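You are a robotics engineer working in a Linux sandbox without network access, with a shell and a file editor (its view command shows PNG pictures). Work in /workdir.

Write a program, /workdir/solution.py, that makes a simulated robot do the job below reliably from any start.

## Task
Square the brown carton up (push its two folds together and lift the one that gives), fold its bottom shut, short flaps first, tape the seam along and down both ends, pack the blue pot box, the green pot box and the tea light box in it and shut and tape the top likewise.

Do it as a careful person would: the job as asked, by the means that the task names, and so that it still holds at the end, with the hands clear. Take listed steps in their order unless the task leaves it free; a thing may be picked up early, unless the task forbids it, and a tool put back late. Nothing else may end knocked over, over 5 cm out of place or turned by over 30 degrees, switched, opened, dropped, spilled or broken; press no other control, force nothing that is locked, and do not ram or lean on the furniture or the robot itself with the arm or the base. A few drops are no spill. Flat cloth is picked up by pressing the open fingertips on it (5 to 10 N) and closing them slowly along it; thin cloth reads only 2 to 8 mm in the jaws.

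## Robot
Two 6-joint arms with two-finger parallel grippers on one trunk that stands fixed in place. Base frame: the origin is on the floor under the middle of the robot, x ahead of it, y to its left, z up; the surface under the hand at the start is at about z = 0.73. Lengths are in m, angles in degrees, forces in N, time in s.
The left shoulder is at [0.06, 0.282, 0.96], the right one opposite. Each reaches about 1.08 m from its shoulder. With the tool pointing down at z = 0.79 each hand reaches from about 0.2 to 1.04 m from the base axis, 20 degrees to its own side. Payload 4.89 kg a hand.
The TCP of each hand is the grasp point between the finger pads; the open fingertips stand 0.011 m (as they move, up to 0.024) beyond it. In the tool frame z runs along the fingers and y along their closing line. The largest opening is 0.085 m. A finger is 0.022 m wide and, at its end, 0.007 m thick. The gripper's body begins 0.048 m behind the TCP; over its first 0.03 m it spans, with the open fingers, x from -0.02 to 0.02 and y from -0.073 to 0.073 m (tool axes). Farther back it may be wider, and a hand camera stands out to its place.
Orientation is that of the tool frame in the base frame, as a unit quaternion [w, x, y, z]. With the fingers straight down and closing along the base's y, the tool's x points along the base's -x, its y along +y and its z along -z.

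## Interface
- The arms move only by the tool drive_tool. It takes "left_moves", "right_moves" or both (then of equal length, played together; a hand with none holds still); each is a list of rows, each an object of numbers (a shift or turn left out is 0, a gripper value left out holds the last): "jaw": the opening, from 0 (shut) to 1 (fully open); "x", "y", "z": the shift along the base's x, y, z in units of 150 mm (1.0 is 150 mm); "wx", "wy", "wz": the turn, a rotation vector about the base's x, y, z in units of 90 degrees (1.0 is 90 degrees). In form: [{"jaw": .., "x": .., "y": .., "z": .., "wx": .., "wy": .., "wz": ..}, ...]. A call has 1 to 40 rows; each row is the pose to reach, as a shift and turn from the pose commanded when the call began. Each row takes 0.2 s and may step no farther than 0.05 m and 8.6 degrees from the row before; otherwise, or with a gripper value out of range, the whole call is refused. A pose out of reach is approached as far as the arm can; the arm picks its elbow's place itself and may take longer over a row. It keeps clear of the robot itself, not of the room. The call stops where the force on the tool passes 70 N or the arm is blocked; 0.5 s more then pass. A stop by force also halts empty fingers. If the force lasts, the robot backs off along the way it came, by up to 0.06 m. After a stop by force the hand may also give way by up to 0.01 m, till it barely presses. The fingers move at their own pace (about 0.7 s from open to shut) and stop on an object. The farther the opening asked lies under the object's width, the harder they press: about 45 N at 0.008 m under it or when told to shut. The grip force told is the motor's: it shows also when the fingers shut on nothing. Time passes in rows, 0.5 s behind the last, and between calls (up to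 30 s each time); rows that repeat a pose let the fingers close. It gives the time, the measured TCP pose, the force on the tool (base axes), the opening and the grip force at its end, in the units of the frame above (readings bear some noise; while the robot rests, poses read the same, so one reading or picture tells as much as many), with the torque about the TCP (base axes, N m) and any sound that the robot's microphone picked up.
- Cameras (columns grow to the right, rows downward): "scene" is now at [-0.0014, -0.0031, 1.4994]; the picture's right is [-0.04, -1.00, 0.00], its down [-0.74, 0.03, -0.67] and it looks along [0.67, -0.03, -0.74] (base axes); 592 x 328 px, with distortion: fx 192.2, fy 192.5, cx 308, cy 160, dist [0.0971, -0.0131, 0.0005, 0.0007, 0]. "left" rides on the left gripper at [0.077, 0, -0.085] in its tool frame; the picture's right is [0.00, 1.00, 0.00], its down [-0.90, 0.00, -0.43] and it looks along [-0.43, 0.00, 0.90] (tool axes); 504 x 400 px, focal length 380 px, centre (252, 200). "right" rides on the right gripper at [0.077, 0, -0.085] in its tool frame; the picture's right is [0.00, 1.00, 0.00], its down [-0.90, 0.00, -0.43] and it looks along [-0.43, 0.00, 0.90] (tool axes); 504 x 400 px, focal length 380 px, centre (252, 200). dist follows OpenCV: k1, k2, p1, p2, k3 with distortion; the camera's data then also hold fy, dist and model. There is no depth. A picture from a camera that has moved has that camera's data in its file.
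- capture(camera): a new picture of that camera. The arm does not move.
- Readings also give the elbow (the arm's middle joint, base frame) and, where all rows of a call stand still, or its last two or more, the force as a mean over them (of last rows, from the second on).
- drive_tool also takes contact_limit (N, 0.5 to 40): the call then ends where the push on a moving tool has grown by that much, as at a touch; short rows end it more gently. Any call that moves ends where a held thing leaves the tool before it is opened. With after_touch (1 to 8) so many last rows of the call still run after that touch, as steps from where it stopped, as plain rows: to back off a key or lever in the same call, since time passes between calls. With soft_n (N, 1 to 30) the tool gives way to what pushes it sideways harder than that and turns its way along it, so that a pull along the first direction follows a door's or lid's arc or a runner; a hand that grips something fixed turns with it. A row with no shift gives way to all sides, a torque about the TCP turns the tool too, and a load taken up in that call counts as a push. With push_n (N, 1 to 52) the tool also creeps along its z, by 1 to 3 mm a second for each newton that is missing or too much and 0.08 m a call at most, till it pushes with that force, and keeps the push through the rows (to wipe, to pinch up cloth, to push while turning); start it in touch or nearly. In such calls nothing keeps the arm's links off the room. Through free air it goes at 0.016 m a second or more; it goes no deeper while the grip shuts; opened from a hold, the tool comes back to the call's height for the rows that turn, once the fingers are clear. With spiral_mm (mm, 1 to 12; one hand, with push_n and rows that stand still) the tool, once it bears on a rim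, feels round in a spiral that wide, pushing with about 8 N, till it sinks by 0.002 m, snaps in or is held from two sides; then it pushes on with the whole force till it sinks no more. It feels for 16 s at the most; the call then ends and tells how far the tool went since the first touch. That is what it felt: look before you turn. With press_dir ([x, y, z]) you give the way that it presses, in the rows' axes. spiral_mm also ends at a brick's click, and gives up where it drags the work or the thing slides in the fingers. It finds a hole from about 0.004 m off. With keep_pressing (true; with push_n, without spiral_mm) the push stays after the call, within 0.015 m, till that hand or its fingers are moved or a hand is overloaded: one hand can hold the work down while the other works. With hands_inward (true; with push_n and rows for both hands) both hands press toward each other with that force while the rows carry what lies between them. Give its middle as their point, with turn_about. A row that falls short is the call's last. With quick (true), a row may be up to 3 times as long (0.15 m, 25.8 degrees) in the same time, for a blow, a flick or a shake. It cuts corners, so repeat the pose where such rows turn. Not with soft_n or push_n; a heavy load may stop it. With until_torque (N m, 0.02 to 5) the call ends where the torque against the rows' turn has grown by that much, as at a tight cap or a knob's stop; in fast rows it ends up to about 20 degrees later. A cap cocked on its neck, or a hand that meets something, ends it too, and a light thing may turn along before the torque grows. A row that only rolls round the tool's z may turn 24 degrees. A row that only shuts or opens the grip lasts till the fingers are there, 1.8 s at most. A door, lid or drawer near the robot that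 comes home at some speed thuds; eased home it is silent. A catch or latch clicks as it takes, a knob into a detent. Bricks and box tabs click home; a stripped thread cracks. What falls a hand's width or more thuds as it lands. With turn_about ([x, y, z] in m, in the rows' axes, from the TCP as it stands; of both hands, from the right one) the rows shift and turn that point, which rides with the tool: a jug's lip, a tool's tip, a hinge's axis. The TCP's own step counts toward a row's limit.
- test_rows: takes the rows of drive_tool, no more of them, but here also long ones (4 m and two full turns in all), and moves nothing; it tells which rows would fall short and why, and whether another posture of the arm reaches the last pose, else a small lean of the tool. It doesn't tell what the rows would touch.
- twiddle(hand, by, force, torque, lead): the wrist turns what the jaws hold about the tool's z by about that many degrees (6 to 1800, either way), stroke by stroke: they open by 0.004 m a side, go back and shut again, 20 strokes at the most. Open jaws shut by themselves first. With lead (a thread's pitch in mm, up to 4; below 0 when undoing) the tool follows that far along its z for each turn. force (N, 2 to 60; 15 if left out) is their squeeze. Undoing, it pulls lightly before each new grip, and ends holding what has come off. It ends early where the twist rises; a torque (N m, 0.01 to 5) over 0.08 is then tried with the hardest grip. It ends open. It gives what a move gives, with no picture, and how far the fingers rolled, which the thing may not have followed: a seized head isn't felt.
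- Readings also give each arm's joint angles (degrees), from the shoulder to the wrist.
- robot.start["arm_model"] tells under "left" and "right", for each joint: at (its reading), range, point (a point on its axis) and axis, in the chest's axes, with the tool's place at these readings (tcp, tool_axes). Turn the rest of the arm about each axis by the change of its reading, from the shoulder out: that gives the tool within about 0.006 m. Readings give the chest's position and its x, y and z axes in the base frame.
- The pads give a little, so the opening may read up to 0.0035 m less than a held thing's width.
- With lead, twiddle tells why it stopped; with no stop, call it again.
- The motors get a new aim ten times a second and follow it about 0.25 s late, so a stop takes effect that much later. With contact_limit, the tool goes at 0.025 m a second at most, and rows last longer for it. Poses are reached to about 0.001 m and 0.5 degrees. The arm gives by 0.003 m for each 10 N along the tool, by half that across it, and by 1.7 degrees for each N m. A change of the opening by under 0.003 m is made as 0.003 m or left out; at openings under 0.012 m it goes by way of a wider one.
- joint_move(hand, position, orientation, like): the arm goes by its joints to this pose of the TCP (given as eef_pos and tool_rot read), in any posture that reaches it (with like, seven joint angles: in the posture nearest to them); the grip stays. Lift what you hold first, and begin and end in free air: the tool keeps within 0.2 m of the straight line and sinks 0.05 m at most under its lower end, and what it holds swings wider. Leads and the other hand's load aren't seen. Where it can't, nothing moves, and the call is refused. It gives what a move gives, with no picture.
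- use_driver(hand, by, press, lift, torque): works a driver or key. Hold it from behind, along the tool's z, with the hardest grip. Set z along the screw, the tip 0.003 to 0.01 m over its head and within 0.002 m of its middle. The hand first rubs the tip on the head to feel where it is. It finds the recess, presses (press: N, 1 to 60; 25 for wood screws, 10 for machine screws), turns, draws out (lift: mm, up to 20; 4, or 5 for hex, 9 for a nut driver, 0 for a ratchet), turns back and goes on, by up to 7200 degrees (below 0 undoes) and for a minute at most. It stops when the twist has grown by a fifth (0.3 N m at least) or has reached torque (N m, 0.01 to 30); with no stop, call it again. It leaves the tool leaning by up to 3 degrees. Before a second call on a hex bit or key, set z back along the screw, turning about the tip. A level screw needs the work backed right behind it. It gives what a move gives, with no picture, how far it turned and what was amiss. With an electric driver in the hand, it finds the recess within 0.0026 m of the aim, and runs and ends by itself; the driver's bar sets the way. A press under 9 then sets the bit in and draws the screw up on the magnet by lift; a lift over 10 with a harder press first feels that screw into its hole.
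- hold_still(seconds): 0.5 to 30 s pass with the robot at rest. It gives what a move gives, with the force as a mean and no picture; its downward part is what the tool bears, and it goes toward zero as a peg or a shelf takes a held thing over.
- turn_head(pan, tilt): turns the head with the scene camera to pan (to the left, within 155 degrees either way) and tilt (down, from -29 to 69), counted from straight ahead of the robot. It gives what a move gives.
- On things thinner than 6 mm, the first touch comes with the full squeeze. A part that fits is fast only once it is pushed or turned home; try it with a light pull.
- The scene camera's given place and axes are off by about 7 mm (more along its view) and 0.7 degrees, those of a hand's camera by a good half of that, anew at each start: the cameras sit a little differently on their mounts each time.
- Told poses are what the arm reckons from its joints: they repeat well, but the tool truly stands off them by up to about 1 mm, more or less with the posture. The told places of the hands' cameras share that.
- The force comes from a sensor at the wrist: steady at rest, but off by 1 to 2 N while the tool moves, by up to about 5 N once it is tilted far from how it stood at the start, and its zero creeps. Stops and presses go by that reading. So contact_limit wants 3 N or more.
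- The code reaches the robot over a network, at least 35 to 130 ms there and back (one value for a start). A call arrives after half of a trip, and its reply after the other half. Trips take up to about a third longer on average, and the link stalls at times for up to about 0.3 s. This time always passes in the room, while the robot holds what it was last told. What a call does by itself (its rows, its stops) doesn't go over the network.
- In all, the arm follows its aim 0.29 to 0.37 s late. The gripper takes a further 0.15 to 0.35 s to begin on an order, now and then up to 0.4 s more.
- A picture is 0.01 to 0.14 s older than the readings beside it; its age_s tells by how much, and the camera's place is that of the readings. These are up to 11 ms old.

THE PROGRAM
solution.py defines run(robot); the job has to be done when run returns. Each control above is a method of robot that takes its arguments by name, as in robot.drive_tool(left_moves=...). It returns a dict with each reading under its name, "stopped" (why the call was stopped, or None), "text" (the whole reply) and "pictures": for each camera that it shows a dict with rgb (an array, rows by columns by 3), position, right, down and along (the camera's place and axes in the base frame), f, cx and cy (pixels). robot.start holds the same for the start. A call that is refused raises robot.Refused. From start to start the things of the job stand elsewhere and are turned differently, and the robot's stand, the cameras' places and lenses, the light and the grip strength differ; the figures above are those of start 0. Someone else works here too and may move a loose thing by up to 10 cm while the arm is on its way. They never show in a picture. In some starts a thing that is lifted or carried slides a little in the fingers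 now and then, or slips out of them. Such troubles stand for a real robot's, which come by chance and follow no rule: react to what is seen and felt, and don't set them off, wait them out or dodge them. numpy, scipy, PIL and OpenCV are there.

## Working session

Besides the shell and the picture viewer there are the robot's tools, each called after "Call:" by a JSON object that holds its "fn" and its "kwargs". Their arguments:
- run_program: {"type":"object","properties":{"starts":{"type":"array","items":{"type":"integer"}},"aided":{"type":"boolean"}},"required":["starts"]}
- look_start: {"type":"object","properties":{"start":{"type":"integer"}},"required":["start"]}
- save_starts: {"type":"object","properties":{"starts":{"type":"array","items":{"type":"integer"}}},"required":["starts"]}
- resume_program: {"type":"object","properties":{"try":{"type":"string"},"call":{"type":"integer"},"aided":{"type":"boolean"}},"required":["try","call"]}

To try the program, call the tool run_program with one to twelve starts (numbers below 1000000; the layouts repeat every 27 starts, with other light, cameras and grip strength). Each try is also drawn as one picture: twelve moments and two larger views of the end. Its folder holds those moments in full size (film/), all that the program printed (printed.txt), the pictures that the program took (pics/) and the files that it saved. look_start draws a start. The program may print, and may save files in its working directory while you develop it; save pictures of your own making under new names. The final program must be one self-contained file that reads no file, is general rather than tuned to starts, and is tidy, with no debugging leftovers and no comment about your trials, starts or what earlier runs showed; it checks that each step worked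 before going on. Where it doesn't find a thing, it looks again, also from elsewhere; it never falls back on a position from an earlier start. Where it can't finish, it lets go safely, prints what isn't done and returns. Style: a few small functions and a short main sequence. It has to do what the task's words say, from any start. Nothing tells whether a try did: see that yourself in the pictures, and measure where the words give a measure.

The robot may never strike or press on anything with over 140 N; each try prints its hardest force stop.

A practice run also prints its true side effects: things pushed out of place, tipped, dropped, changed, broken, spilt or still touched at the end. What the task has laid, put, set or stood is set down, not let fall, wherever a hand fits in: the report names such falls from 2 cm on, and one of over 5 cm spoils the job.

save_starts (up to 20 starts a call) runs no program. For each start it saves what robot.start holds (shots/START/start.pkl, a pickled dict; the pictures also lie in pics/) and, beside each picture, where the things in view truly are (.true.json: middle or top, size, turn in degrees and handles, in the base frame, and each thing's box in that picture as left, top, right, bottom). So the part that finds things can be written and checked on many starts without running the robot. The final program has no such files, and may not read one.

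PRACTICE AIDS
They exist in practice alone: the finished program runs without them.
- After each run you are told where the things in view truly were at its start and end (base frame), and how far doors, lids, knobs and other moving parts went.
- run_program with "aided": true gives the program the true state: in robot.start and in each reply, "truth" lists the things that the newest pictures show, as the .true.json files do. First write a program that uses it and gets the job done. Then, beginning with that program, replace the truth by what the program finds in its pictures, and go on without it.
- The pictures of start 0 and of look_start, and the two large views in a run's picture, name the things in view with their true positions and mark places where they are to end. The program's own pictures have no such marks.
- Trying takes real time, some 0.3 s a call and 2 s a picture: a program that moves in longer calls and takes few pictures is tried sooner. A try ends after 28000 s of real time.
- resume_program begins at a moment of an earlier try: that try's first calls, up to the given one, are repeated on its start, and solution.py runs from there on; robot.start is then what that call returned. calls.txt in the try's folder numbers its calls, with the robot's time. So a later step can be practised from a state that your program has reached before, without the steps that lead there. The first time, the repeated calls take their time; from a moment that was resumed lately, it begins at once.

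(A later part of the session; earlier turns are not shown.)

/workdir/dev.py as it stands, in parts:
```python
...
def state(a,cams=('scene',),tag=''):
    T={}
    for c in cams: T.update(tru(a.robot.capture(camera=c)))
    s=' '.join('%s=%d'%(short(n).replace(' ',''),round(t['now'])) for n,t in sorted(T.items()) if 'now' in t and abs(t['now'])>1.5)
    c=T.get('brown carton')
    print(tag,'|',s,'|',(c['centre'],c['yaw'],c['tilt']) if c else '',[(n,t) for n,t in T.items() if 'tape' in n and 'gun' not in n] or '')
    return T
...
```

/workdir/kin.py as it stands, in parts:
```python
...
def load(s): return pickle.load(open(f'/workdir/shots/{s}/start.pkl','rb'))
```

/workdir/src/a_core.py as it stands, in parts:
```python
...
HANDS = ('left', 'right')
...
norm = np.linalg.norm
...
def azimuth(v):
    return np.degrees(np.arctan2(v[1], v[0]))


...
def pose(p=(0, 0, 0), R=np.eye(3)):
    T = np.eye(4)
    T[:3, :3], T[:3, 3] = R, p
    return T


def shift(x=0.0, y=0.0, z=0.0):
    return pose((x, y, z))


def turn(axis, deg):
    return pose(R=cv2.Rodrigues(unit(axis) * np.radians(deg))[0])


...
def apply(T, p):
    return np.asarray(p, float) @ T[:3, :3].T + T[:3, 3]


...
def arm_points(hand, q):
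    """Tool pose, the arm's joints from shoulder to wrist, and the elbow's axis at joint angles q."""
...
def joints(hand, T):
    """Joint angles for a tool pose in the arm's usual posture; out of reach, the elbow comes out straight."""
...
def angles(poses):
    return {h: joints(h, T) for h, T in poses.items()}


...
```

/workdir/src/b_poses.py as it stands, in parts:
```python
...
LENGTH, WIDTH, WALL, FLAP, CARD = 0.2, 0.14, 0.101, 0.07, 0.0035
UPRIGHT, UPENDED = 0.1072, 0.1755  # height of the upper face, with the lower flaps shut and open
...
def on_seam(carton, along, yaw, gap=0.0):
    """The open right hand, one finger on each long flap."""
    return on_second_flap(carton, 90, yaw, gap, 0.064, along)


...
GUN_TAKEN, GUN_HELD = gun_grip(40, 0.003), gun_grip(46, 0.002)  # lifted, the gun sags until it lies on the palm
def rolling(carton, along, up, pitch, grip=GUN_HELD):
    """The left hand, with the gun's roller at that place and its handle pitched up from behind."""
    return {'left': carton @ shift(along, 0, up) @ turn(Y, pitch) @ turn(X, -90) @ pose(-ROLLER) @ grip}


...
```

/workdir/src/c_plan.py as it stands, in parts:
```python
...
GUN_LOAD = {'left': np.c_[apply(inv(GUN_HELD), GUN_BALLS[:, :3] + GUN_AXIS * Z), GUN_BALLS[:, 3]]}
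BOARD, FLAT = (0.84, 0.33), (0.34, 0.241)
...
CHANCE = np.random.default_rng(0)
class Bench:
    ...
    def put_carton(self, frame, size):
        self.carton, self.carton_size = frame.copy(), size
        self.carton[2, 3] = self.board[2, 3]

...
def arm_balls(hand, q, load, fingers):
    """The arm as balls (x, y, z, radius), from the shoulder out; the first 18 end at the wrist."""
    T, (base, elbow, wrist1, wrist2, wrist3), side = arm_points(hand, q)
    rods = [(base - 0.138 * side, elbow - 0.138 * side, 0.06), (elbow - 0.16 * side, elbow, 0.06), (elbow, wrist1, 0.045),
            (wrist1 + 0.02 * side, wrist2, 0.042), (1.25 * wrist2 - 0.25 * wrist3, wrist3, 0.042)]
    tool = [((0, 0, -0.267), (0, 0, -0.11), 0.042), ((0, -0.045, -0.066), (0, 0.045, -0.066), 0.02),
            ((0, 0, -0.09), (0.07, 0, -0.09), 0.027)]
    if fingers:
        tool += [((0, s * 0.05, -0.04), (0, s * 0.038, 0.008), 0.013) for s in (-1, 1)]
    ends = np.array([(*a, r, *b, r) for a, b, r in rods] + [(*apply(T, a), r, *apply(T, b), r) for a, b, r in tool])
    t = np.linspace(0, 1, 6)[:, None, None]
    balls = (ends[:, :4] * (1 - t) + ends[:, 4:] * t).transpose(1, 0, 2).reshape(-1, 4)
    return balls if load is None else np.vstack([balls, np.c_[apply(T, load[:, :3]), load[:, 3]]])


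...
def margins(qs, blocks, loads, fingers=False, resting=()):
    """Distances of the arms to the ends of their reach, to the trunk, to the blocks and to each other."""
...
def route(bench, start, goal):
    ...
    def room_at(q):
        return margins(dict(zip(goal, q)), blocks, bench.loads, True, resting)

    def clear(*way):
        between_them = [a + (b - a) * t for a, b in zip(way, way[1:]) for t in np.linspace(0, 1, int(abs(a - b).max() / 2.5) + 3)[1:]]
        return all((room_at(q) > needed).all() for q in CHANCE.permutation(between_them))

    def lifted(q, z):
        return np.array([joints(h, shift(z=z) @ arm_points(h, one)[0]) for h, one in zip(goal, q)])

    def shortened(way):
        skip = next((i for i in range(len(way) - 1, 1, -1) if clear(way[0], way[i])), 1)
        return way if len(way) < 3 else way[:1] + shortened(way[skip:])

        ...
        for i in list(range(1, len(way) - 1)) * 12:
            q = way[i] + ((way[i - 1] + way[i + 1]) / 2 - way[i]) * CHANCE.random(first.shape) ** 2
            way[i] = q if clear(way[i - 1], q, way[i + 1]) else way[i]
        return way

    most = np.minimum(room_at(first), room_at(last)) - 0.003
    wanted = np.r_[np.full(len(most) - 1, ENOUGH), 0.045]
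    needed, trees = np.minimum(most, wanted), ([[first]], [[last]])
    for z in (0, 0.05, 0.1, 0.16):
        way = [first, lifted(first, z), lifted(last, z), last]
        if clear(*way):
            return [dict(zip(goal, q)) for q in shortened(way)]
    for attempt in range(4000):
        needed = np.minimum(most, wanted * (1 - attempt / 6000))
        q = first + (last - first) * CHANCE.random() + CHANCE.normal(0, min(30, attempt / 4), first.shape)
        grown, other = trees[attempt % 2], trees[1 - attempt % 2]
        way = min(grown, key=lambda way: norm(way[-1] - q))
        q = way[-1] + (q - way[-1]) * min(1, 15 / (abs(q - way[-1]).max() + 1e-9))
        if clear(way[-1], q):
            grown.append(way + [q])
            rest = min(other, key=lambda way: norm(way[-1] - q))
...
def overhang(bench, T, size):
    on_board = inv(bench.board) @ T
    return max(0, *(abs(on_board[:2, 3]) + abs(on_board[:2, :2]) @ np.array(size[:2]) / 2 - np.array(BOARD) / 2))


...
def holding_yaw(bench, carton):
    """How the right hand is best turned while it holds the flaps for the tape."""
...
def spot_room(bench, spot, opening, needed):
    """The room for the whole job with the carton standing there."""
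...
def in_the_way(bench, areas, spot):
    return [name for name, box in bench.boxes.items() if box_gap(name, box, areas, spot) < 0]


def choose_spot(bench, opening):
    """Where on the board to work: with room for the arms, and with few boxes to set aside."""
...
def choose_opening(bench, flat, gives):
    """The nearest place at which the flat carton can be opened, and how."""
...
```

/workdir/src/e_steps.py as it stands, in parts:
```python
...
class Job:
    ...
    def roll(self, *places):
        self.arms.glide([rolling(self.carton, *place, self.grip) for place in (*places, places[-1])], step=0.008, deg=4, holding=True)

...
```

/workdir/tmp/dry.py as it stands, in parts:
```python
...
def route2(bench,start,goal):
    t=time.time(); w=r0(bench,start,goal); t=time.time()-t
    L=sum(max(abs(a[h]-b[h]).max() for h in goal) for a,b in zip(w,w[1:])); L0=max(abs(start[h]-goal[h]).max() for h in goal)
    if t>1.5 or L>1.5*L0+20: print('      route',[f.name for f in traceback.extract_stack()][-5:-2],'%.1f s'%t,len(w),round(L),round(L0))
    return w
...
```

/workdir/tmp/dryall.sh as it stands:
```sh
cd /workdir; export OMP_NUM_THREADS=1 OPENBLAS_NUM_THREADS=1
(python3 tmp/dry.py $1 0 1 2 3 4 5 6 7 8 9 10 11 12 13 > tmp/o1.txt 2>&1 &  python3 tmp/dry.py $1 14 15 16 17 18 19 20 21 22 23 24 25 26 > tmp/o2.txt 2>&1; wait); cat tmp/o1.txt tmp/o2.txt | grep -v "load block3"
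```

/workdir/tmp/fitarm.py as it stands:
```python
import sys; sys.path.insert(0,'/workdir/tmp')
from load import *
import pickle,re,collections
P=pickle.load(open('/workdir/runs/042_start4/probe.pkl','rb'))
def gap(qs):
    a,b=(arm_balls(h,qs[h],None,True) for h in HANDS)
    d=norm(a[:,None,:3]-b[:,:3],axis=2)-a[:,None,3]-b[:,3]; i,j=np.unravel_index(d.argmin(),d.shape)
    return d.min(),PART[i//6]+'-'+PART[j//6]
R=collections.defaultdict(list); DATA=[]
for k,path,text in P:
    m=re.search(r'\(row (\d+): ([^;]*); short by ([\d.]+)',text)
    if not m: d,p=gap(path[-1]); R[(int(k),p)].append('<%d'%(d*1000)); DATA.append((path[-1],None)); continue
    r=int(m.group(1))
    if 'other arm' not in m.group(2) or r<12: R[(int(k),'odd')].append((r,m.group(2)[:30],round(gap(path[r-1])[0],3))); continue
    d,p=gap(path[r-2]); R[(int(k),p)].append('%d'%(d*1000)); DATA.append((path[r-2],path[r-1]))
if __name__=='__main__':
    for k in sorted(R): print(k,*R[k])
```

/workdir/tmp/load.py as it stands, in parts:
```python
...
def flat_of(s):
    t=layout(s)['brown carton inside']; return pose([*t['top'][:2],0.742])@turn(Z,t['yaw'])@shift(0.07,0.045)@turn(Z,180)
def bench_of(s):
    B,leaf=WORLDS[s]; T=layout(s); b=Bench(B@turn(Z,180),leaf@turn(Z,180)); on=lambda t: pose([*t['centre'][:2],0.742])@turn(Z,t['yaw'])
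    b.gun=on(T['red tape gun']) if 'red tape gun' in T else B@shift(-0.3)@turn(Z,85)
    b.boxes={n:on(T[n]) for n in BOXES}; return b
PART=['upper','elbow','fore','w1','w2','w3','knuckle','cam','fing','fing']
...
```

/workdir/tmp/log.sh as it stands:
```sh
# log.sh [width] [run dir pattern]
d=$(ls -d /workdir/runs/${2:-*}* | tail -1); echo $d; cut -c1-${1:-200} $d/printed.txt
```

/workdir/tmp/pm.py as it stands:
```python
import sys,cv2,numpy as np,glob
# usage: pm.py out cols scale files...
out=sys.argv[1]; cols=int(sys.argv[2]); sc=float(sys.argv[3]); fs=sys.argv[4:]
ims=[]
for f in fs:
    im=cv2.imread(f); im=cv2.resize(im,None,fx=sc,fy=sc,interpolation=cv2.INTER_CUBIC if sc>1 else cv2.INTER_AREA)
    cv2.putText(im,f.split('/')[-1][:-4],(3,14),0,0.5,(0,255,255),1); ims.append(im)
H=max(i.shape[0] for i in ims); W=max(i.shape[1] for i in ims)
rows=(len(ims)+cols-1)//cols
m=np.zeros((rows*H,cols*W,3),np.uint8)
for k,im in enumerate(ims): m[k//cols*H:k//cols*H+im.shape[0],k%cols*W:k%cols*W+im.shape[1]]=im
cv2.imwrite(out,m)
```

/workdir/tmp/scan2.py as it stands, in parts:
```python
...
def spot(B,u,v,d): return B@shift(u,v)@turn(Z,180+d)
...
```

```bash
cd /workdir && sed -i "s#^P=pickle.load.*#P=sum((pickle.load(open('/workdir/runs/%s_start4/probe.pkl'%r,'rb')) for r in sys.argv[1:] or ['042','043']),[])#" tmp/fitarm.py && python3 tmp/fitarm.py 043 | cut -c1-330
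```

```text
(0, 'cam-elbow') 19 13 24 13 4
(0, 'cam-fore') -6 6 -2 -2
(0, 'cam-w1') -1
(0, 'cam-w3') -11
(0, 'fing-elbow') 14 7 5 14
(0, 'fing-fore') 8 20 1 3 9
(0, 'fing-w1') 20
(0, 'knuckle-elbow') 7 27
(0, 'w1-elbow') 11
(0, 'w1-w2') 10 -1
(0, 'w1-w3') 11
(0, 'w2-elbow') 3 12 15 9 9 1 12 -1 6 1 7
(0, 'w2-fore') 4 5 18 1
(0, 'w2-upper') 13 14
(0, 'w2-w2') 10
(0, 'w3-elbow') 3 -1 15 16
(0, 'w3-w2') 16
(1, 'cam-elbow') 15 -10 10 6 20 7 19 11
(1, 'cam-fore') -4 -9 24 18 -6 3 -11 -2 -2 -6 -6 14 4 11 -2
(1, 'cam-upper') 6
(1, 'cam-w1') 9
(1, 'cam-w2') -1
(1, 'cam-w3') -2 5 -1 1
(1, 'fing-elbow') 15 -5 22 6 23 19 15
(1, 'fing-fore') 29 33 12 11 7 25 16 -1 21 24 29 27 8 12 -1 2 20 6
(1, 'knuckle-elbow') 31 25 23 19
(1, 'knuckle-fore') 11 4 6 34 29 11 24
(1, 'knuckle-upper') 27
(1, 'odd') (9, "the arm would meet the robot's", np.float64(0.126))
(1, 'w1-elbow') 26 -4 13 19 1 14 0
(1, 'w1-fore') 13 20
(1, 'w1-w2') 15
(1, 'w1-w3') -6 14 -2
(1, 'w2-elbow') 9 9 21 8 3 9 -1 2 11 14 3 3 9 13 2 -3 4 11 1 -2 12 -4 5 11 3 5 15
(1, 'w2-fore') 0 2 19 1 -3 16 -2 20 -1 -1 19 -5 0
(1, 'w2-upper') 12
(1, 'w2-w2') 10 1
(1, 'w3-elbow') 15 16 19 15 15 11 6 6 15 27 15 21 12 15 11 19 15 19 15 2 15
(1, 'w3-fore') 2 19
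(1, 'w3-upper') 11 20 20
(1, 'w3-w2') -2
(2, 'fing-fore') 6 16 5 17
(2, 'fing-knuckle') -17 -16
(2, 'fing-w2') -3 7 -10
(2, 'knuckle-fore') 11 16
(2, 'knuckle-w2') 9 3
(2, 'w3-w2') 0 0 -2 -2 -3 8
```

```bash
cd /workdir && cat > tmp/fitarm2.py <<'E'
exec(open('/workdir/tmp/fitarm.py').read().replace("if __name__=='__main__'","if 0"))
from scipy.optimize import least_squares
P0=dict(uo=.138,ur=.06,e0=.16,e1=0,er=.06,fo=0,fr=.045,fr2=.045,w1a=.02,w1r=.042,w2a=.25,w2r=.042,w3a=.267,w3r=.042,kr=.02,cr=.027,gr=.013)
def balls(h,q,p):
    T,(base,elbow,w1,w2,w3),side=arm_points(h,q)
    R=[(base-p['uo']*side,p['ur'],elbow-p['uo']*side,p['ur']),(elbow-p['e0']*side,p['er'],elbow+p['e1']*side,p['er']),(elbow+p['fo']*side,p['fr'],w1+p['fo']*side,p['fr2']),(w1+p['w1a']*side,p['w1r'],w2,p['w1r']),(w2+p['w2a']*(w2-w3),p['w2r'],w3,p['w2r'])]
    tool=[((0,0,-p['w3a']),(0,0,-.11),p['w3r']),((0,-.045,-.066),(0,.045,-.066),p['kr']),((0,0,-.09),(.07,0,-.09),p['cr'])]+[((0,s*.05,-.04),(0,s*.038,.008),p['gr']) for s in(-1,1)]
    e=np.array([(*a,r,*b,s) for a,r,b,s in R]+[(*apply(T,a),r,*apply(T,b),r) for a,b,r in tool]); t=np.linspace(0,1,N)[:,None,None]
    return (e[:,:4]*(1-t)+e[:,4:]*t).transpose(1,0,2).reshape(-1,4)
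def g(qs,p):
    a,b=(balls(h,qs[h],p) for h in HANDS); d=norm(a[:,None,:3]-b[:,:3],axis=2)-a[:,None,3]-b[:,3]; d[5*N:,5*N:]=1
    i,j=np.unravel_index(d.argmin(),d.shape); return d.min(),PART[i//N]+'-'+PART[j//N]
D=[(a,b) for a,b in DATA if b is not None]
def res(x):
    p=dict(zip(P0,x)); return np.r_[[(g(a,p)[0]+g(b,p)[0])/2 for a,b in D],0.1*(x-x0)]
x0=np.array(list(P0.values()),float)
for N in (6,14):
    r=res(x0); print(N,'before',r.std(),r.max())
s=least_squares(res,x0,loss='soft_l1',f_scale=0.003,max_nfev=12); p=dict(zip(P0,s.x)); print({k:round(float(v),3) for k,v in p.items()}); r=res(s.x)[:len(D)]; print(r.std(),np.percentile(r,[0,5,50,95,100]))
for (a,b),x in zip(D,r):
    if abs(x)>0.008: print(g(a,p)[1],round(x,3),end='; ')
E
time python3 tmp/fitarm2.py
```

```text
6 before 0.010869910134666812 0.05013121921952299
14 before 0.01080091743595769 0.05013121921952299
{'uo': 0.183, 'ur': 0.05, 'e0': 0.138, 'e1': -0.037, 'er': 0.073, 'fo': -0.007, 'fr': 0.027, 'fr2': 0.06, 'w1a': 0.025, 'w1r': 0.04, 'w2a': 0.251, 'w2r': 0.038, 'w3a': 0.273, 'w3r': 0.041, 'kr': 0.035, 'cr': 0.022, 'gr': 0.009}
0.006656932753204199 [-0.023 -0.008 -0.     0.014  0.031]
w2-w3 0.014; knuckle-upper 0.008; fing-w2 0.01; fing-w2 0.012; knuckle-upper 0.011; w2-w3 0.01; knuckle-upper 0.017; fing-w2 0.03; w2-w3 0.017; fing-w2 0.011; knuckle-fore 0.023; knuckle-fore 0.009; knuckle-elbow -0.008; knuckle-elbow -0.011; knuckle-fore -0.014; knuckle-fore -0.009; cam-fore 0.008; cam-elbow 0.011; cam-w2 0.023; w3-elbow 0.011; cam-w2 0.013; fing-fore 0.023; w1-elbow 0.014; w2-elbow -0.008; knuckle-fore -0.01; cam-w2 0.031; w2-fore 0.019; fing-elbow -0.017; w3-elbow 0.016; cam-elbow -0.012; knuckle-elbow 0.022; cam-fore -0.008; knuckle-fore 0.014; knuckle-fore 0.016; w2-elbow -0.009; knuckle-elbow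 -0.023; cam-fore -0.008; knuckle-elbow 0.01; w3-elbow -0.008; w1-w3 -0.011; w1-elbow 0.011; knuckle-fore -0.009; knuckle-fore 0.018; knuckle-fore -0.011; w1-elbow 0.011; knuckle-fore 0.018; w1-elbow 0.016; knuckle-w2 -0.01; w3-w2 0.011; knuckle-fore 0.02; cam-elbow 0.01; knuckle-elbow 0.011; w3-upper -0.011; knuckle-elbow -0.008; 
real	1m58.382s
user	1m44.773s
sys	0m0.299s
```

```bash
cd /workdir && cat > tmp/t1.py <<'E'
import sys; sys.path.insert(0,'/workdir/tmp')
from load import *
import pickle
for run in ('041_start29','041_start34','041_start28'):
    S=pickle.load(open(f'/workdir/runs/{run}/shots.pkl','rb')); r=S[-1]['reading']
    qs={h:np.array(r[h+'_joint angles'])[[0,1,3,4,5,6]] for h in HANDS}
    T={h:pose(r[h+'_eef_pos'],Rotation.from_quat(np.roll(r[h+'_tool_rot'],-1)).as_matrix()) for h in HANDS}
    print(run,qs,angles(T)); 
    a,b=(arm_balls(h,joints(h,T[h]),GUN_LOAD.get(h),True) for h in HANDS); d=norm(a[:,None,:3]-b[:,:3],axis=2)-a[:,None,3]-b[:,3]
    nm=lambda i: PART[i//6] if i<60 else 'gun'
    for k in np.argsort(d.ravel())[:6]: i,j=np.unravel_index(k,d.shape); print('  ',nm(i),i%6,nm(j),j%6,round(d[i,j],3),a[i],b[j])
    st=pickle.load(open(f'/workdir/runs/{run}/states.pkl','rb')); state=pickle.loads(st[-1][3])[0]; print(st[-1][:2],state['yaw'],state['carton'][:3,3],azimuth(state['carton'][:3,0]))
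E
python3 tmp/t1.py; bash tmp/log.sh 200 041_start29 | sed -n 84,92p
```

```text
041_start29 {'left': array([ 53.2,  14.7, 103. , 158.3, 109. ,   1.9]), 'right': array([ 14.9,  34.9,  82.6, 109.2,  50.5,  76.3])} {'left': array([ 53.265,  14.694, 102.915, 158.177, 109.037,   1.95 ]), 'right': array([ 14.95 ,  34.845,  82.559, 109.158,  50.547,  76.323])}
   w3 0 elbow 0 0.028 [ 0.255 -0.078  1.272  0.042] [ 0.253 -0.203  1.309  0.06 ]
   w2 5 elbow 0 0.029 [ 0.271 -0.085  1.254  0.042] [ 0.253 -0.203  1.309  0.06 ]
   w3 1 elbow 0 0.029 [ 0.275 -0.087  1.25   0.042] [ 0.253 -0.203  1.309  0.06 ]
   w3 2 elbow 0 0.038 [ 0.295 -0.097  1.227  0.042] [ 0.253 -0.203  1.309  0.06 ]
   w2 5 upper 5 0.047 [ 0.271 -0.085  1.254  0.042] [ 0.259 -0.224  1.309  0.06 ]
   w3 1 upper 5 0.048 [ 0.275 -0.087  1.25   0.042] [ 0.259 -0.224  1.309  0.06 ]
(76, 'run_tape') 20 [0.579 0.007 0.917] 45.795723552739275
041_start34 {'left': array([ 38.1,  -0.2, 119.2, 165.9, 101.6, -19.1]), 'right': array([ 22.3,  38.6,  77.2, 112.8,  49.9,  83.8])} {'left': array([ 38.228,  -0.137, 119.149, 165.881, 101.777, -19.069]), 'right': array([ 22.389,  38.621,  77.17 , 112.814,  49.878,  83.941])}
   gun 4 fing 2 0.005 [0.533 0.062 0.932 0.028] [0.571 0.085 0.947 0.013]
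   gun 4 fing 1 0.005 [0.533 0.062 0.932 0.028] [0.571 0.078 0.954 0.013]
   gun 4 fing 3 0.006 [0.533 0.062 0.932 0.028] [0.57  0.091 0.939 0.013]
   gun 4 fing 0 0.008 [0.533 0.062 0.932 0.028] [0.572 0.071 0.961 0.013]
   gun 4 fing 4 0.01 [0.533 0.062 0.932 0.028] [0.569 0.098 0.932 0.013]
   gun 4 fing 5 0.015 [0.533 0.062 0.932 0.028] [0.569 0.105 0.925 0.013]
(80, 'run_tape') 20 [0.563 0.092 0.917] 46.59114027119459
041_start28 {'left': array([ 45.5,  -6.2, 123. , 158.5, 115.6,  -3.8]), 'right': array([ 29.8,  38.5,  76.6, 108. ,  50.3,  77.8])} {'left': array([ 45.705,  -6.142, 122.958, 158.414, 115.815,  -3.729]), 'right': array([ 29.841,  38.45 ,  76.658, 108.013,  50.293,  77.841])}
   gun 4 fing 2 0.008 [0.455 0.108 0.935 0.028] [0.493 0.137 0.945 0.013]
   gun 4 fing 1 0.008 [0.455 0.108 0.935 0.028] [0.495 0.13  0.952 0.013]
   gun 4 fing 3 0.01 [0.455 0.108 0.935 0.028] [0.491 0.143 0.937 0.013]
   gun 4 fing 0 0.01 [0.455 0.108 0.935 0.028] [0.497 0.124 0.959 0.013]
   gun 4 fing 4 0.013 [0.455 0.108 0.935 0.028] [0.489 0.149 0.93  0.013]
   gun 4 fing 5 0.018 [0.455 0.108 0.935 0.028] [0.487 0.156 0.923 0.013]
(140, 'run_tape') 20 [0.479 0.145 0.917] 59.52014901853701
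 74 t146 take_gun x6 L p[0.835 0.265 0.774] F[-1.  -0.2  2. ] w0.0508 g0  
 75 t149 take_gun>wait x6 L p[0.836 0.265 0.774] F[-0.2  0.1  1.8] w0.0221 g37  
 76 t151 take_gun x7 L p[0.836 0.266 0.863] F[-0.4 -0.2 -3. ] w0.0221 g38  
 77 t158 run_tape>travel x28 L p[ 0.442 -0.094  1.204] F[-1.3  0.3 -1.9] w0.0221 g38  
 78 t160 run_tape>travel x7 L p[ 0.423 -0.157  1.081] F[-1.3  0.2 -2. ] w0.0221 g38 left hand out of reach, approached as far as the arm can: row 6 (row 6: the arm would meet the other arm; short by 0
 79 t160 run_tape>travel x2 L p[ 0.423 -0.157  1.081] F[-1.3  0.2 -2. ] w0.0221 g38 left hand out of reach, approached as far as the arm can: row 1 (row 1: the arm would meet the other arm; short by 0
 80 t161 run_tape>travel x2 L p[ 0.423 -0.157  1.081] F[-1.1  0.3 -2.1] w0.0221 g38 left hand out of reach, approached as far as the arm can: row 1 (row 1: the arm would meet the other arm; short by 0
Traceback (most recent call last):
  File "solution.py", line 1148, in run
```

```bash
cd /workdir && cat > tmp/t2.py <<'E'
src=open('/workdir/tmp/fitarm2.py').read(); exec(src[:src.index('x0=np.array')])
N=6
for ch in [{},dict(e0=.18,er=.065,fr=.055,fr2=.055),dict(e0=.17,er=.075,fr=.055,fr2=.055),dict(e0=.19,er=.06,fr=.055,fr2=.055,uo=.16),dict(e0=.17,er=.075,fr=.055,fr2=.06,kr=.03,uo=.16)]:
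    p={**P0,**ch}; R=collections.defaultdict(list)
    for a,b in D: d,n=g(b,p); R[n.split('-')[1] if n.split('-')[1] in('elbow','fore','upper') else 'wrist'].append(d*1000)
    q={'left':np.array([53.265,14.694,102.915,158.177,109.037,1.95]),'right':np.array([14.95,34.845,82.559,109.158,50.547,76.323])}
    print(ch,round(g(q,p)[0],3)); [print('   ',k,len(v),np.percentile(v,[0,10,50,90,100]).round()) for k,v in R.items()]
E
python3 tmp/t2.py
```

```text
{} 0.028
    wrist 134 [-16. -11.  -7.   6.  22.]
    elbow 112 [-13.  -3.   9.  20.  48.]
    upper 8 [ 2.  6. 10. 19. 23.]
    fore 76 [-16.  -9.   3.  21.  30.]
{'e0': 0.18, 'er': 0.065, 'fr': 0.055, 'fr2': 0.055} 0.005
    wrist 132 [-16. -11.  -7.   5.  22.]
    elbow 116 [-24. -18.   2.  11.  25.]
    fore 81 [-26. -18.  -7.  11.  20.]
    upper 1 [17. 17. 17. 17. 17.]
{'e0': 0.17, 'er': 0.075, 'fr': 0.055, 'fr2': 0.055} 0.004
    wrist 132 [-16. -11.  -7.   5.  22.]
    elbow 127 [-30. -22.  -6.   5.  24.]
    fore 70 [-26. -20.  -8.   9.  20.]
    upper 1 [17. 17. 17. 17. 17.]
{'e0': 0.19, 'er': 0.06, 'fr': 0.055, 'fr2': 0.055, 'uo': 0.16} 0.001
    wrist 132 [-16. -11.  -7.   5.  22.]
    elbow 107 [-25. -17.   4.  15.  24.]
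    fore 85 [-26. -18.  -5.  11.  20.]
    upper 6 [-6. -3.  2.  9. 11.]
{'e0': 0.17, 'er': 0.075, 'fr': 0.055, 'fr2': 0.06, 'kr': 0.03, 'uo': 0.16} 0.004
    wrist 132 [-16. -11.  -7.   2.  22.]
    elbow 123 [-30. -23.  -8.   1.  24.]
    fore 74 [-29. -22. -14.   3.   7.]
    upper 1 [-1. -1. -1. -1. -1.]
```

```bash
cd /workdir && sed -n 79,83p runs/041_start34/calls.txt | cut -c1-400; ls runs/041_start34/film; python3 tmp/pm.py tmp/m.png 2 1.2 runs/041_start34/film/0[789]*.png runs/041_start34/film/10*.png
```

```text
79 159.8 s drive_tool
80 161.9 s drive_tool
81 168.2 s drive_tool
82 173.9 s drive_tool
83 174.1 s capture
00_0s.png
01_5s.png
02_25s.png
03_44s.png
04_67s.png
05_87s.png
06_107s.png
07_122s.png
08_145s.png
09_162s.png
10_194s.png
11_203s.png
```

View /workdir/tmp/m.png

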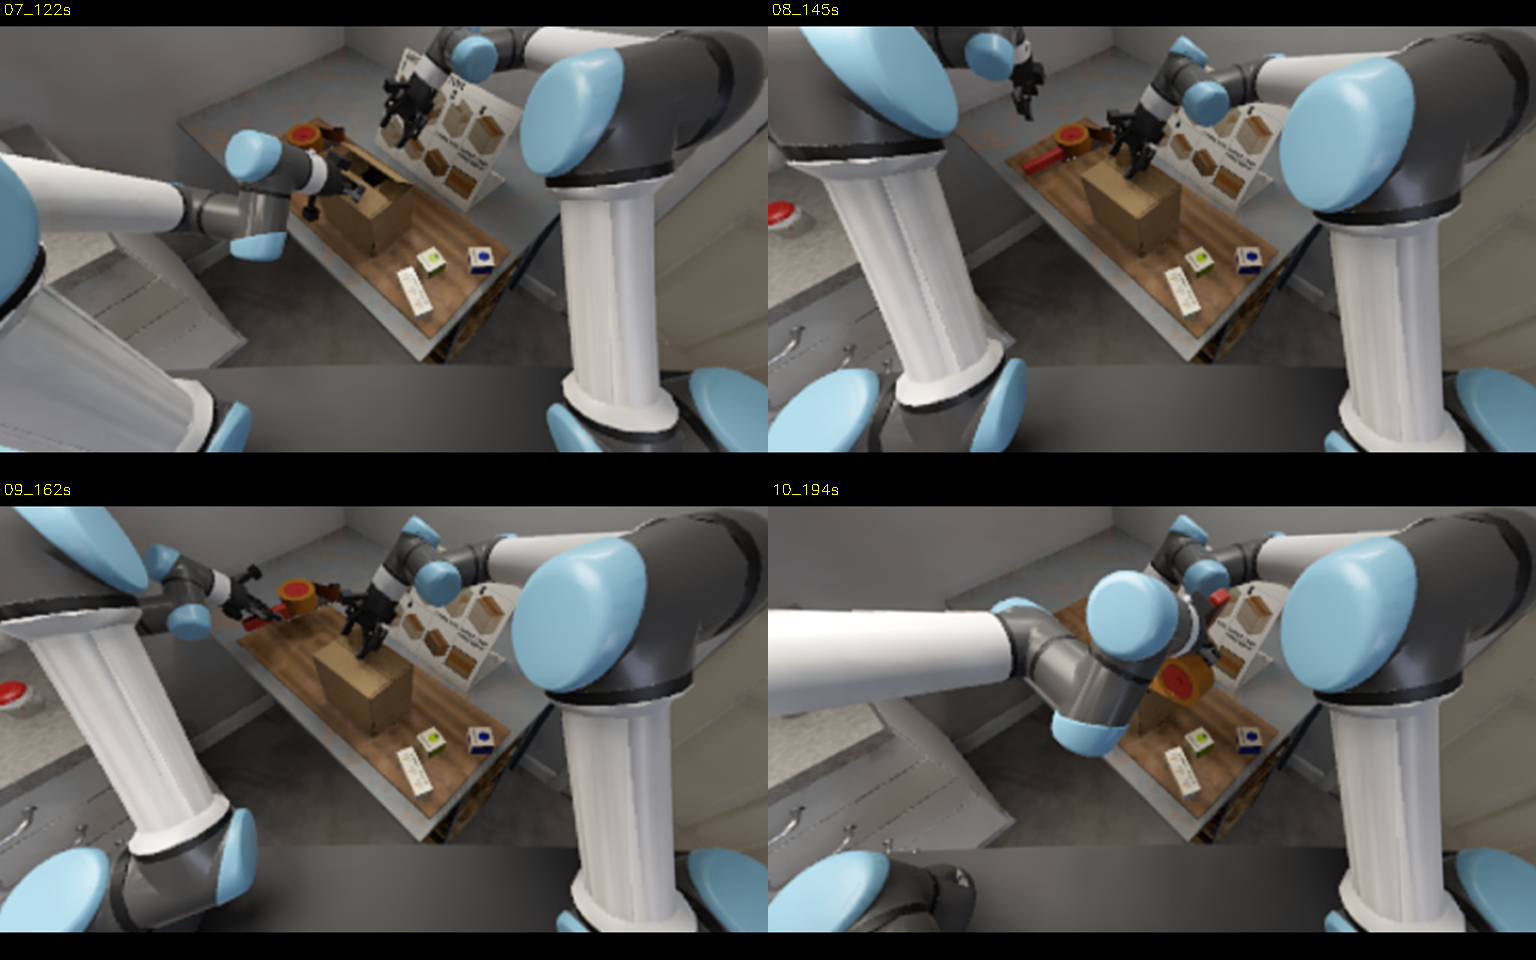

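```bash
cd /workdir && python3 - <<'E'
p='src/c_plan.py'; s=open(p).read()
s=s.replace("""    rods = [(base - 0.138 * side, elbow - 0.138 * side, 0.06), (elbow - 0.16 * side, elbow, 0.06), (elbow, wrist1, 0.045),""",
"""    rods = [(base - 0.15 * side, elbow - 0.15 * side, 0.06), (elbow - 0.17 * side, elbow, 0.075), (elbow, wrist1, 0.055),""")
s=s.replace("""    for z in (0, 0.05, 0.1, 0.16):
        way = [first, lifted(first, z), lifted(last, z), last]
        if clear(*way):
            return [dict(zip(goal, q)) for q in shortened(way)]
""","""    ways = [[first, lifted(first, z), lifted(last, z), last] for z in (0, 0.05, 0.1, 0.16)]
    detours = ([first, first + (last - first) * CHANCE.random() + CHANCE.normal(0, 25 * CHANCE.random(), first.shape), last] for _ in range(1500))
    for way in ways + sorted(detours, key=lambda way: norm(way[1] - first) + norm(way[1] - last)):
        if (room_at(way[1]) > needed).all() and clear(*way):
            return [dict(zip(goal, q)) for q in shortened(way)]
""")
open(p,'w').write(s)
p='tmp/dry.py'; s=open(p).read()
s=s.replace("""    if t>1.5 or L>1.5*L0+20: print('      route',[f.name for f in traceback.extract_stack()][-5:-2],'%.1f s'%t,len(w),round(L),round(L0))""",
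"""    P=[(h,a[h]+(b[h]-a[h])*u) for a,b in zip(w,w[1:]) for h in goal for u in np.linspace(0,1,12)]; top=max(arm_points(h,q)[0][2,3] for h,q in P)
    if t>4 or L>1.5*L0+20 or top>1.35: print('      route',[f.name for f in traceback.extract_stack()][-5:-2],'%.1f s'%t,len(w),round(L),round(L0),'top %.2f'%top,'elbow %.0f'%min(q[2] for h,q in P))""")
open(p,'w').write(s)
E
time bash tmp/dryall.sh
```

```text
lower {'left': np.float64(0.005099999999999949), 'right': np.float64(0.005099999999999949)}
      route ['run', 'shut_and_tape', 'run_tape'] 1.7 s 5 142 131 top 1.39 elbow 68
start 0 calls 361 pics 39 sim 720 s cpu 25 
      pack_boxes>pack>place>travel (0.002, 'right load block5')
lower {'left': np.float64(0.005099999999999949), 'right': np.float64(0.005099999999999949)}
      route ['run', 'shut_and_tape', 'run_tape'] 1.2 s 4 165 149 top 1.44 elbow 98
start 1 calls 359 pics 39 sim 718 s cpu 24 
      pack_boxes>pack>place>travel (0.002, 'left load block5')
lower {'left': np.float64(0.005099999999999949), 'right': np.float64(0.005099999999999949)}
      route ['run', 'shut_and_tape', 'run_tape'] 1.6 s 5 160 136 top 1.40 elbow 78
      route ['shut_and_tape', 'fold_long_flaps', 'approach'] 1.4 s 3 122 108 top 1.48 elbow 46
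      route ['run', 'shut_and_tape', 'run_tape'] 3.5 s 5 158 136 top 1.35 elbow 91
start 2 calls 298 pics 32 sim 609 s cpu 18 
      pack_boxes>pack>place>travel (0.002, 'right load block5')
lower {'left': np.float64(0.005099999999999949), 'right': np.float64(0.005099999999999949)}
      route ['run', 'square_up', 'locate'] 0.0 s 4 88 36 top 1.29 elbow 40
      route ['run', 'shut_and_tape', 'run_tape'] 2.7 s 5 148 125 top 1.41 elbow 90
      route ['run', 'shut_and_tape', 'run_tape'] 1.4 s 5 145 125 top 1.40 elbow 94
start 3 calls 330 pics 36 sim 665 s cpu 15 
      pack_boxes>pack>place>travel (0.002, 'left load block5')
lower {'left': np.float64(0.005099999999999949), 'right': np.float64(0.005099999999999949)}
      route ['run', 'shut_and_tape', 'run_tape'] 2.1 s 5 155 125 top 1.36 elbow 100
start 4 calls 313 pics 34 sim 637 s cpu 15 
      pack_boxes>pack>place>travel (0.002, 'right load block5')
lower {'left': np.float64(0.005099999999999949), 'right': np.float64(0.005099999999999949)}
      route ['run', 'square_up', 'locate'] 0.0 s 4 89 35 top 1.29 elbow 34
      route ['run', 'shut_and_tape', 'run_tape'] 3.0 s 6 129 129 top 1.42 elbow 90
start 5 calls 296 pics 32 sim 600 s cpu 15 
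      pack_boxes>pack>place>travel (0.001, 'right load block5')
lower {'left': np.float64(0.005099999999999949), 'right': np.float64(0.005099999999999949)}
      route ['run', 'shut_and_tape', 'run_tape'] 1.3 s 4 173 133 top 1.58 elbow 90
start 6 calls 316 pics 34 sim 642 s cpu 14 
      pack_boxes>pack>place>travel (0.002, 'right load block5')
lower {'left': np.float64(0.005099999999999949), 'right': np.float64(0.00510000000000006)}
      route ['run', 'shut_and_tape', 'run_tape'] 1.4 s 5 139 126 top 1.48 elbow 98
start 7 calls 297 pics 32 sim 602 s cpu 12 
      pack_boxes>pack>place>travel (0.002, 'right load block5')
lower {'left': np.float64(0.005099999999999949), 'right': np.float64(0.00510000000000006)}
start 8 calls 297 pics 32 sim 610 s cpu 12 
      pack_boxes>pack>place>travel (0.002, 'left load block5')
lower {'left': np.float64(0.005099999999999949), 'right': np.float64(0.005099999999999949)}
      route ['run', 'square_up', 'locate'] 0.0 s 4 91 36 top 1.29 elbow 32
      route ['run', 'shut_and_tape', 'run_tape'] 1.1 s 4 143 123 top 1.55 elbow 95
      route ['run', 'shut_and_tape', 'run_tape'] 1.8 s 5 155 123 top 1.36 elbow 95
start 9 calls 333 pics 36 sim 663 s cpu 12 
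      pack_boxes>pack>place>travel (0.002, 'right load block5')
lower {'left': np.float64(0.005099999999999949), 'right': np.float64(0.005099999999999949)}
      route ['run', 'shut_and_tape', 'run_tape'] 1.7 s 4 188 117 top 1.67 elbow 81
start 10 calls 334 pics 36 sim 679 s cpu 13 
      pack_boxes>pack>place>travel (0.0, 'left load block5')
lower {'left': np.float64(0.005099999999999949), 'right': np.float64(0.005099999999999949)}
      route ['run', 'shut_and_tape', 'run_tape'] 1.4 s 5 132 122 top 1.42 elbow 82
      route ['shut_and_tape', 'fold_long_flaps', 'approach'] 1.1 s 3 117 109 top 1.39 elbow 59
      route ['run', 'shut_and_tape', 'run_tape'] 1.9 s 5 189 122 top 1.35 elbow 82
start 11 calls 330 pics 36 sim 660 s cpu 17 
      pack_boxes>pack>place>travel (0.0, 'left load block5')
lower {'left': np.float64(0.005099999999999949), 'right': np.float64(0.005099999999999949)}
start 12 calls 332 pics 36 sim 659 s cpu 16 
      pack_boxes>pack>place>travel (0.002, 'right load block5')
lower {'left': np.float64(0.005099999999999949), 'right': np.float64(0.005099999999999949)}
start 13 calls 297 pics 32 sim 600 s cpu 12 
      pack_boxes>pack>place>travel (0.002, 'right load block5')
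lower {'left': np.float64(0.005099999999999949), 'right': np.float64(0.005099999999999949)}
      route ['run', 'shut_and_tape', 'run_tape'] 2.3 s 5 138 133 top 1.38 elbow 95
      route ['shut_and_tape', 'fold_long_flaps', 'approach'] 1.2 s 3 155 109 top 1.50 elbow 44
start 14 calls 297 pics 32 sim 605 s cpu 16 
      pack_boxes>pack>place>travel (0.002, 'right load block5')
lower {'left': np.float64(0.005099999999999949), 'right': np.float64(0.005099999999999949)}
      route ['run', 'shut_and_tape', 'run_tape'] 1.7 s 4 143 130 top 1.45 elbow 87
start 15 calls 297 pics 32 sim 600 s cpu 12 
      pack_boxes>pack>place>travel (0.002, 'right load block5')
lower {'left': np.float64(0.005099999999999949), 'right': np.float64(0.005099999999999949)}
      route ['run', 'shut_and_tape', 'run_tape'] 1.2 s 5 134 128 top 1.40 elbow 86
start 16 calls 314 pics 34 sim 631 s cpu 15 
      pack_boxes>pack>place>travel (0.002, 'right load block5')
lower {'left': np.float64(0.005099999999999949), 'right': np.float64(0.005099999999999949)}
      route ['run', 'shut_and_tape', 'run_tape'] 1.0 s 3 176 131 top 1.46 elbow 74
start 17 calls 314 pics 34 sim 628 s cpu 19 
      run_tape>travel (0.002, 'w2-elbow')
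      pack_boxes>pack>place>travel (0.002, 'right load block5')
lower {'left': np.float64(0.005099999999999949), 'right': np.float64(0.005099999999999949)}
start 18 calls 298 pics 32 sim 605 s cpu 13 
      pack_boxes>pack>place>travel (0.002, 'right load block5')
lower {'left': np.float64(0.005099999999999949), 'right': np.float64(0.005099999999999949)}
      route ['run', 'shut_and_tape', 'run_tape'] 1.5 s 6 137 133 top 1.43 elbow 90
start 19 calls 335 pics 36 sim 672 s cpu 17 
      pack_boxes>pack>place>travel (0.002, 'right load block5')
lower {'left': np.float64(0.005099999999999949), 'right': np.float64(0.005099999999999949)}
start 20 calls 318 pics 34 sim 647 s cpu 13 
      pack_boxes>pack>place>travel (0.002, 'right load block5')
lower {'left': np.float64(0.005099999999999949), 'right': np.float64(0.005099999999999949)}
      route ['run', 'shut_and_tape', 'run_tape'] 1.3 s 6 141 133 top 1.43 elbow 77
start 21 calls 333 pics 36 sim 663 s cpu 14 
      pack_boxes>pack>place>travel (0.001, 'right load block5')
lower {'left': np.float64(0.005099999999999949), 'right': np.float64(0.005099999999999949)}
      route ['run', 'square_up', 'locate'] 0.0 s 4 88 36 top 1.29 elbow 41
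      route ['run', 'shut_and_tape', 'run_tape'] 1.6 s 5 138 119 top 1.42 elbow 83
start 22 calls 315 pics 34 sim 641 s cpu 13 
      pack_boxes>pack>place>travel (0.002, 'right load block5')
lower {'left': np.float64(0.005099999999999949), 'right': np.float64(0.005099999999999949)}
      route ['run', 'shut_and_tape', 'run_tape'] 1.3 s 5 176 133 top 1.36 elbow 99
start 23 calls 315 pics 34 sim 634 s cpu 11 
      pack_boxes>pack>place>travel (0.002, 'right load block5')
lower {'left': np.float64(0.005099999999999949), 'right': np.float64(0.005099999999999949)}
      route ['run', 'shut_and_tape', 'run_tape'] 1.4 s 5 144 138 top 1.38 elbow 96
start 24 calls 297 pics 32 sim 607 s cpu 11 
      pack_boxes>pack>place>travel (0.002, 'right load block5')
lower {'left': np.float64(0.005099999999999949), 'right': np.float64(0.005099999999999949)}
start 25 calls 315 pics 34 sim 641 s cpu 16 
      pack_boxes>pack>place>travel (0.002, 'right load block5')
lower {'left': np.float64(0.005099999999999949), 'right': np.float64(0.005099999999999949)}
      route ['run', 'shut_and_tape', 'run_tape'] 1.5 s 6 134 131 top 1.37 elbow 85
start 26 calls 315 pics 34 sim 635 s cpu 16 
      pack_boxes>pack>place>travel (0.002, 'right load block5')
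real	3m41.084s
user	6m9.066s
sys	0m0.324s
```

```bash
cd /workdir && cat > tmp/t2.py <<'E'
import sys; sys.path.insert(0,'/workdir/tmp')
from load import *
import pickle,os
if not os.path.exists('/workdir/tmp/spots.pkl'):
    out={}
    for s in range(27):
        b=bench_of(s); b.put_carton(flat_of(s),(*FLAT,0.012)); pl,op=choose_opening(b,flat_of(s),1); spot=choose_spot(b,op); out[s]=spot
        print(s,spot[:2,3],azimuth(spot[:3,0]).round(),round(spot_room(b,spot,op,0),3),[holding_yaw(b,spot@shift(z=z)) for z in (UPENDED,UPRIGHT)],in_the_way(b,[],spot),round(overhang(b,spot,(LENGTH,WIDTH)),3))
    pickle.dump(out,open('/workdir/tmp/spots.pkl','wb'))
SP=pickle.load(open('/workdir/tmp/spots.pkl','rb'))
cases=[]
for s in range(0,27,2):
  for z in (UPENDED,UPRIGHT):
    b=bench_of(s); c=SP[s]@shift(z=z); gun=b.gun; b.gun=None; b.boxes={}; b.put_carton(c,(0.21,0.16,z)); yaw=holding_yaw(b,c)[0]
    R=arm_balls('right',joints('right',on_seam(c,0.05,yaw)['right']),None,True)
    cases.append((s,c,b.blocks(True),R,joints('left',shift(z=0.09)@gun@GUN_TAKEN),joints('left',rolling(c,-0.15,-0.03,70)['left'])))
print(cases[4][4],cases[4][5])
res=[]
rng=np.random.default_rng(0)
for along,y,up,pitch,yw in itertools.product((-0.08,0,0.08),(0.14,0.2,0.26),(0.04,0.1,0.16),(10,40,70),(0,-30,-60)):
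    w=[]
    for s,c,blocks,R,a,e in cases[::3]:
        v=joints('left',rolling(c@shift(along,y)@turn(Z,yw),0,up,pitch)['left'])
        w.append(min(margins({'left':p+(q-p)*t},blocks,GUN_LOAD,True,[R]).min() for p,q,ts in ((a,v,(.3,.5,.7,1)),(v,e,(.2,.4,.6,.8))) for t in ts))
        if w[-1]<-0.03: break
    res.append((round(min(w),3),round(np.median(w),3),along,y,up,pitch,yw))
for r in sorted(res,reverse=True)[:15]: print(r)
E
time python3 tmp/t2.py
```

```text
0 [0.596 0.037] 45.0 0.024 [(20, 0.025), (20, 0.025)] ['blue pot box', 'green pot box', 'tea light box'] 0
1 [0.477 0.138] 58.0 0.012 [(20, np.float64(0.02372926269588778)), (20, 0.025)] ['blue pot box', 'green pot box', 'tea light box'] 0.038
2 [0.586 0.032] 45.0 0.025 [(20, 0.025), (20, 0.025)] [] 0
3 [0.536 0.145] 45.0 0.025 [(20, 0.025), (20, 0.025)] ['blue pot box', 'tea light box'] 0
4 [0.552 0.093] 45.0 0.025 [(20, 0.025), (20, 0.025)] [] 0
5 [0.548 0.13 ] 45.0 0.025 [(20, 0.025), (20, 0.025)] [] 0
6 [0.581 0.066] 45.0 0.025 [(20, 0.025), (20, 0.025)] [] 0
7 [0.549 0.108] 46.0 0.024 [(20, 0.025), (20, 0.025)] [] 0
8 [0.572 0.067] 38.0 0.024 [(20, 0.025), (20, 0.025)] [] 0
9 [0.536 0.112] 46.0 0.025 [(20, 0.025), (20, 0.025)] ['blue pot box', 'tea light box'] 0
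10 [0.536 0.069] 47.0 0.025 [(20, 0.025), (20, 0.025)] ['green pot box', 'tea light box'] 0
11 [0.564 0.083] 46.0 0.025 [(20, 0.025), (20, 0.025)] ['blue pot box', 'tea light box'] 0
12 [0.585 0.044] 45.0 0.025 [(20, 0.025), (20, 0.025)] ['green pot box', 'tea light box'] 0
13 [0.546 0.094] 46.0 0.024 [(20, 0.025), (20, 0.025)] [] 0
14 [0.589 0.05 ] 44.0 0.025 [(20, 0.025), (20, 0.025)] [] 0
15 [0.569 0.112] 44.0 0.024 [(20, 0.025), (20, 0.025)] [] 0
16 [0.569 0.052] 46.0 0.025 [(20, 0.025), (20, 0.025)] ['tea light box'] 0
17 [ 0.575 -0.012] 45.0 0.014 [(20, np.float64(0.014167332120406176)), (20, 0.025)] ['tea light box'] 0
18 [0.546 0.105] 45.0 0.025 [(20, 0.025), (20, 0.025)] [] 0
19 [0.566 0.089] 47.0 0.025 [(20, 0.025), (20, 0.025)] ['blue pot box'] 0
20 [0.572 0.089] 46.0 0.024 [(20, 0.025), (20, 0.025)] [] 0
21 [0.582 0.062] 42.0 0.025 [(20, 0.025), (20, 0.025)] [] 0
22 [0.504 0.123] 42.0 0.025 [(20, 0.025), (20, 0.025)] ['tea light box'] 0
23 [0.58  0.065] 43.0 0.025 [(20, 0.025), (20, 0.025)] [] 0
24 [0.567 0.069] 38.0 0.024 [(20, 0.025), (20, 0.025)] [] 0
25 [0.513 0.033] 29.0 0.018 [(20, 0.025), (20, 0.025)] ['tea light box'] 0.01
26 [ 0.554 -0.008] 45.0 0.024 [(20, np.float64(0.023869775670245105)), (20, 0.025)] ['green pot box'] 0
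[-18.589  36.118 100.144 153.293  53.243 117.107] [ 52.948   4.787 119.508 168.347 109.86   -8.304]
(np.float64(-0.028), np.float64(-0.019), 0.08, 0.14, 0.16, 70, -30)
(np.float64(-0.028), np.float64(-0.024), 0, 0.2, 0.16, 70, -60)
(np.float64(-0.028), np.float64(-0.026), 0.08, 0.26, 0.16, 70, -60)
(np.float64(-0.028), np.float64(-0.028), 0.08, 0.26, 0.1, 70, -60)
(np.float64(-0.028), np.float64(-0.028), 0.08, 0.2, 0.16, 70, -60)
(np.float64(-0.028), np.float64(-0.028), 0.08, 0.2, 0.1, 70, -60)
(np.float64(-0.028), np.float64(-0.028), 0.08, 0.14, 0.16, 70, -60)
(np.float64(-0.028), np.float64(-0.028), 0.08, 0.14, 0.1, 70, -30)
(np.float64(-0.028), np.float64(-0.028), 0.08, 0.14, 0.1, 70, -60)
(np.float64(-0.028), np.float64(-0.028), 0.08, 0.14, 0.04, 70, -30)
(np.float64(-0.028), np.float64(-0.028), 0, 0.2, 0.1, 70, -60)
(np.float64(-0.028), np.float64(-0.028), 0, 0.14, 0.1, 70, -60)
(np.float64(-0.029), np.float64(-0.028), 0, 0.2, 0.04, 70, -60)
(np.float64(-0.03), np.float64(-0.03), 0, 0.2, 0.1, 70, -30)
(np.float64(-0.031), np.float64(-0.025), 0.08, 0.26, 0.04, 70, -60)
real	1m13.797s
user	1m12.878s
sys	0m0.159s
```

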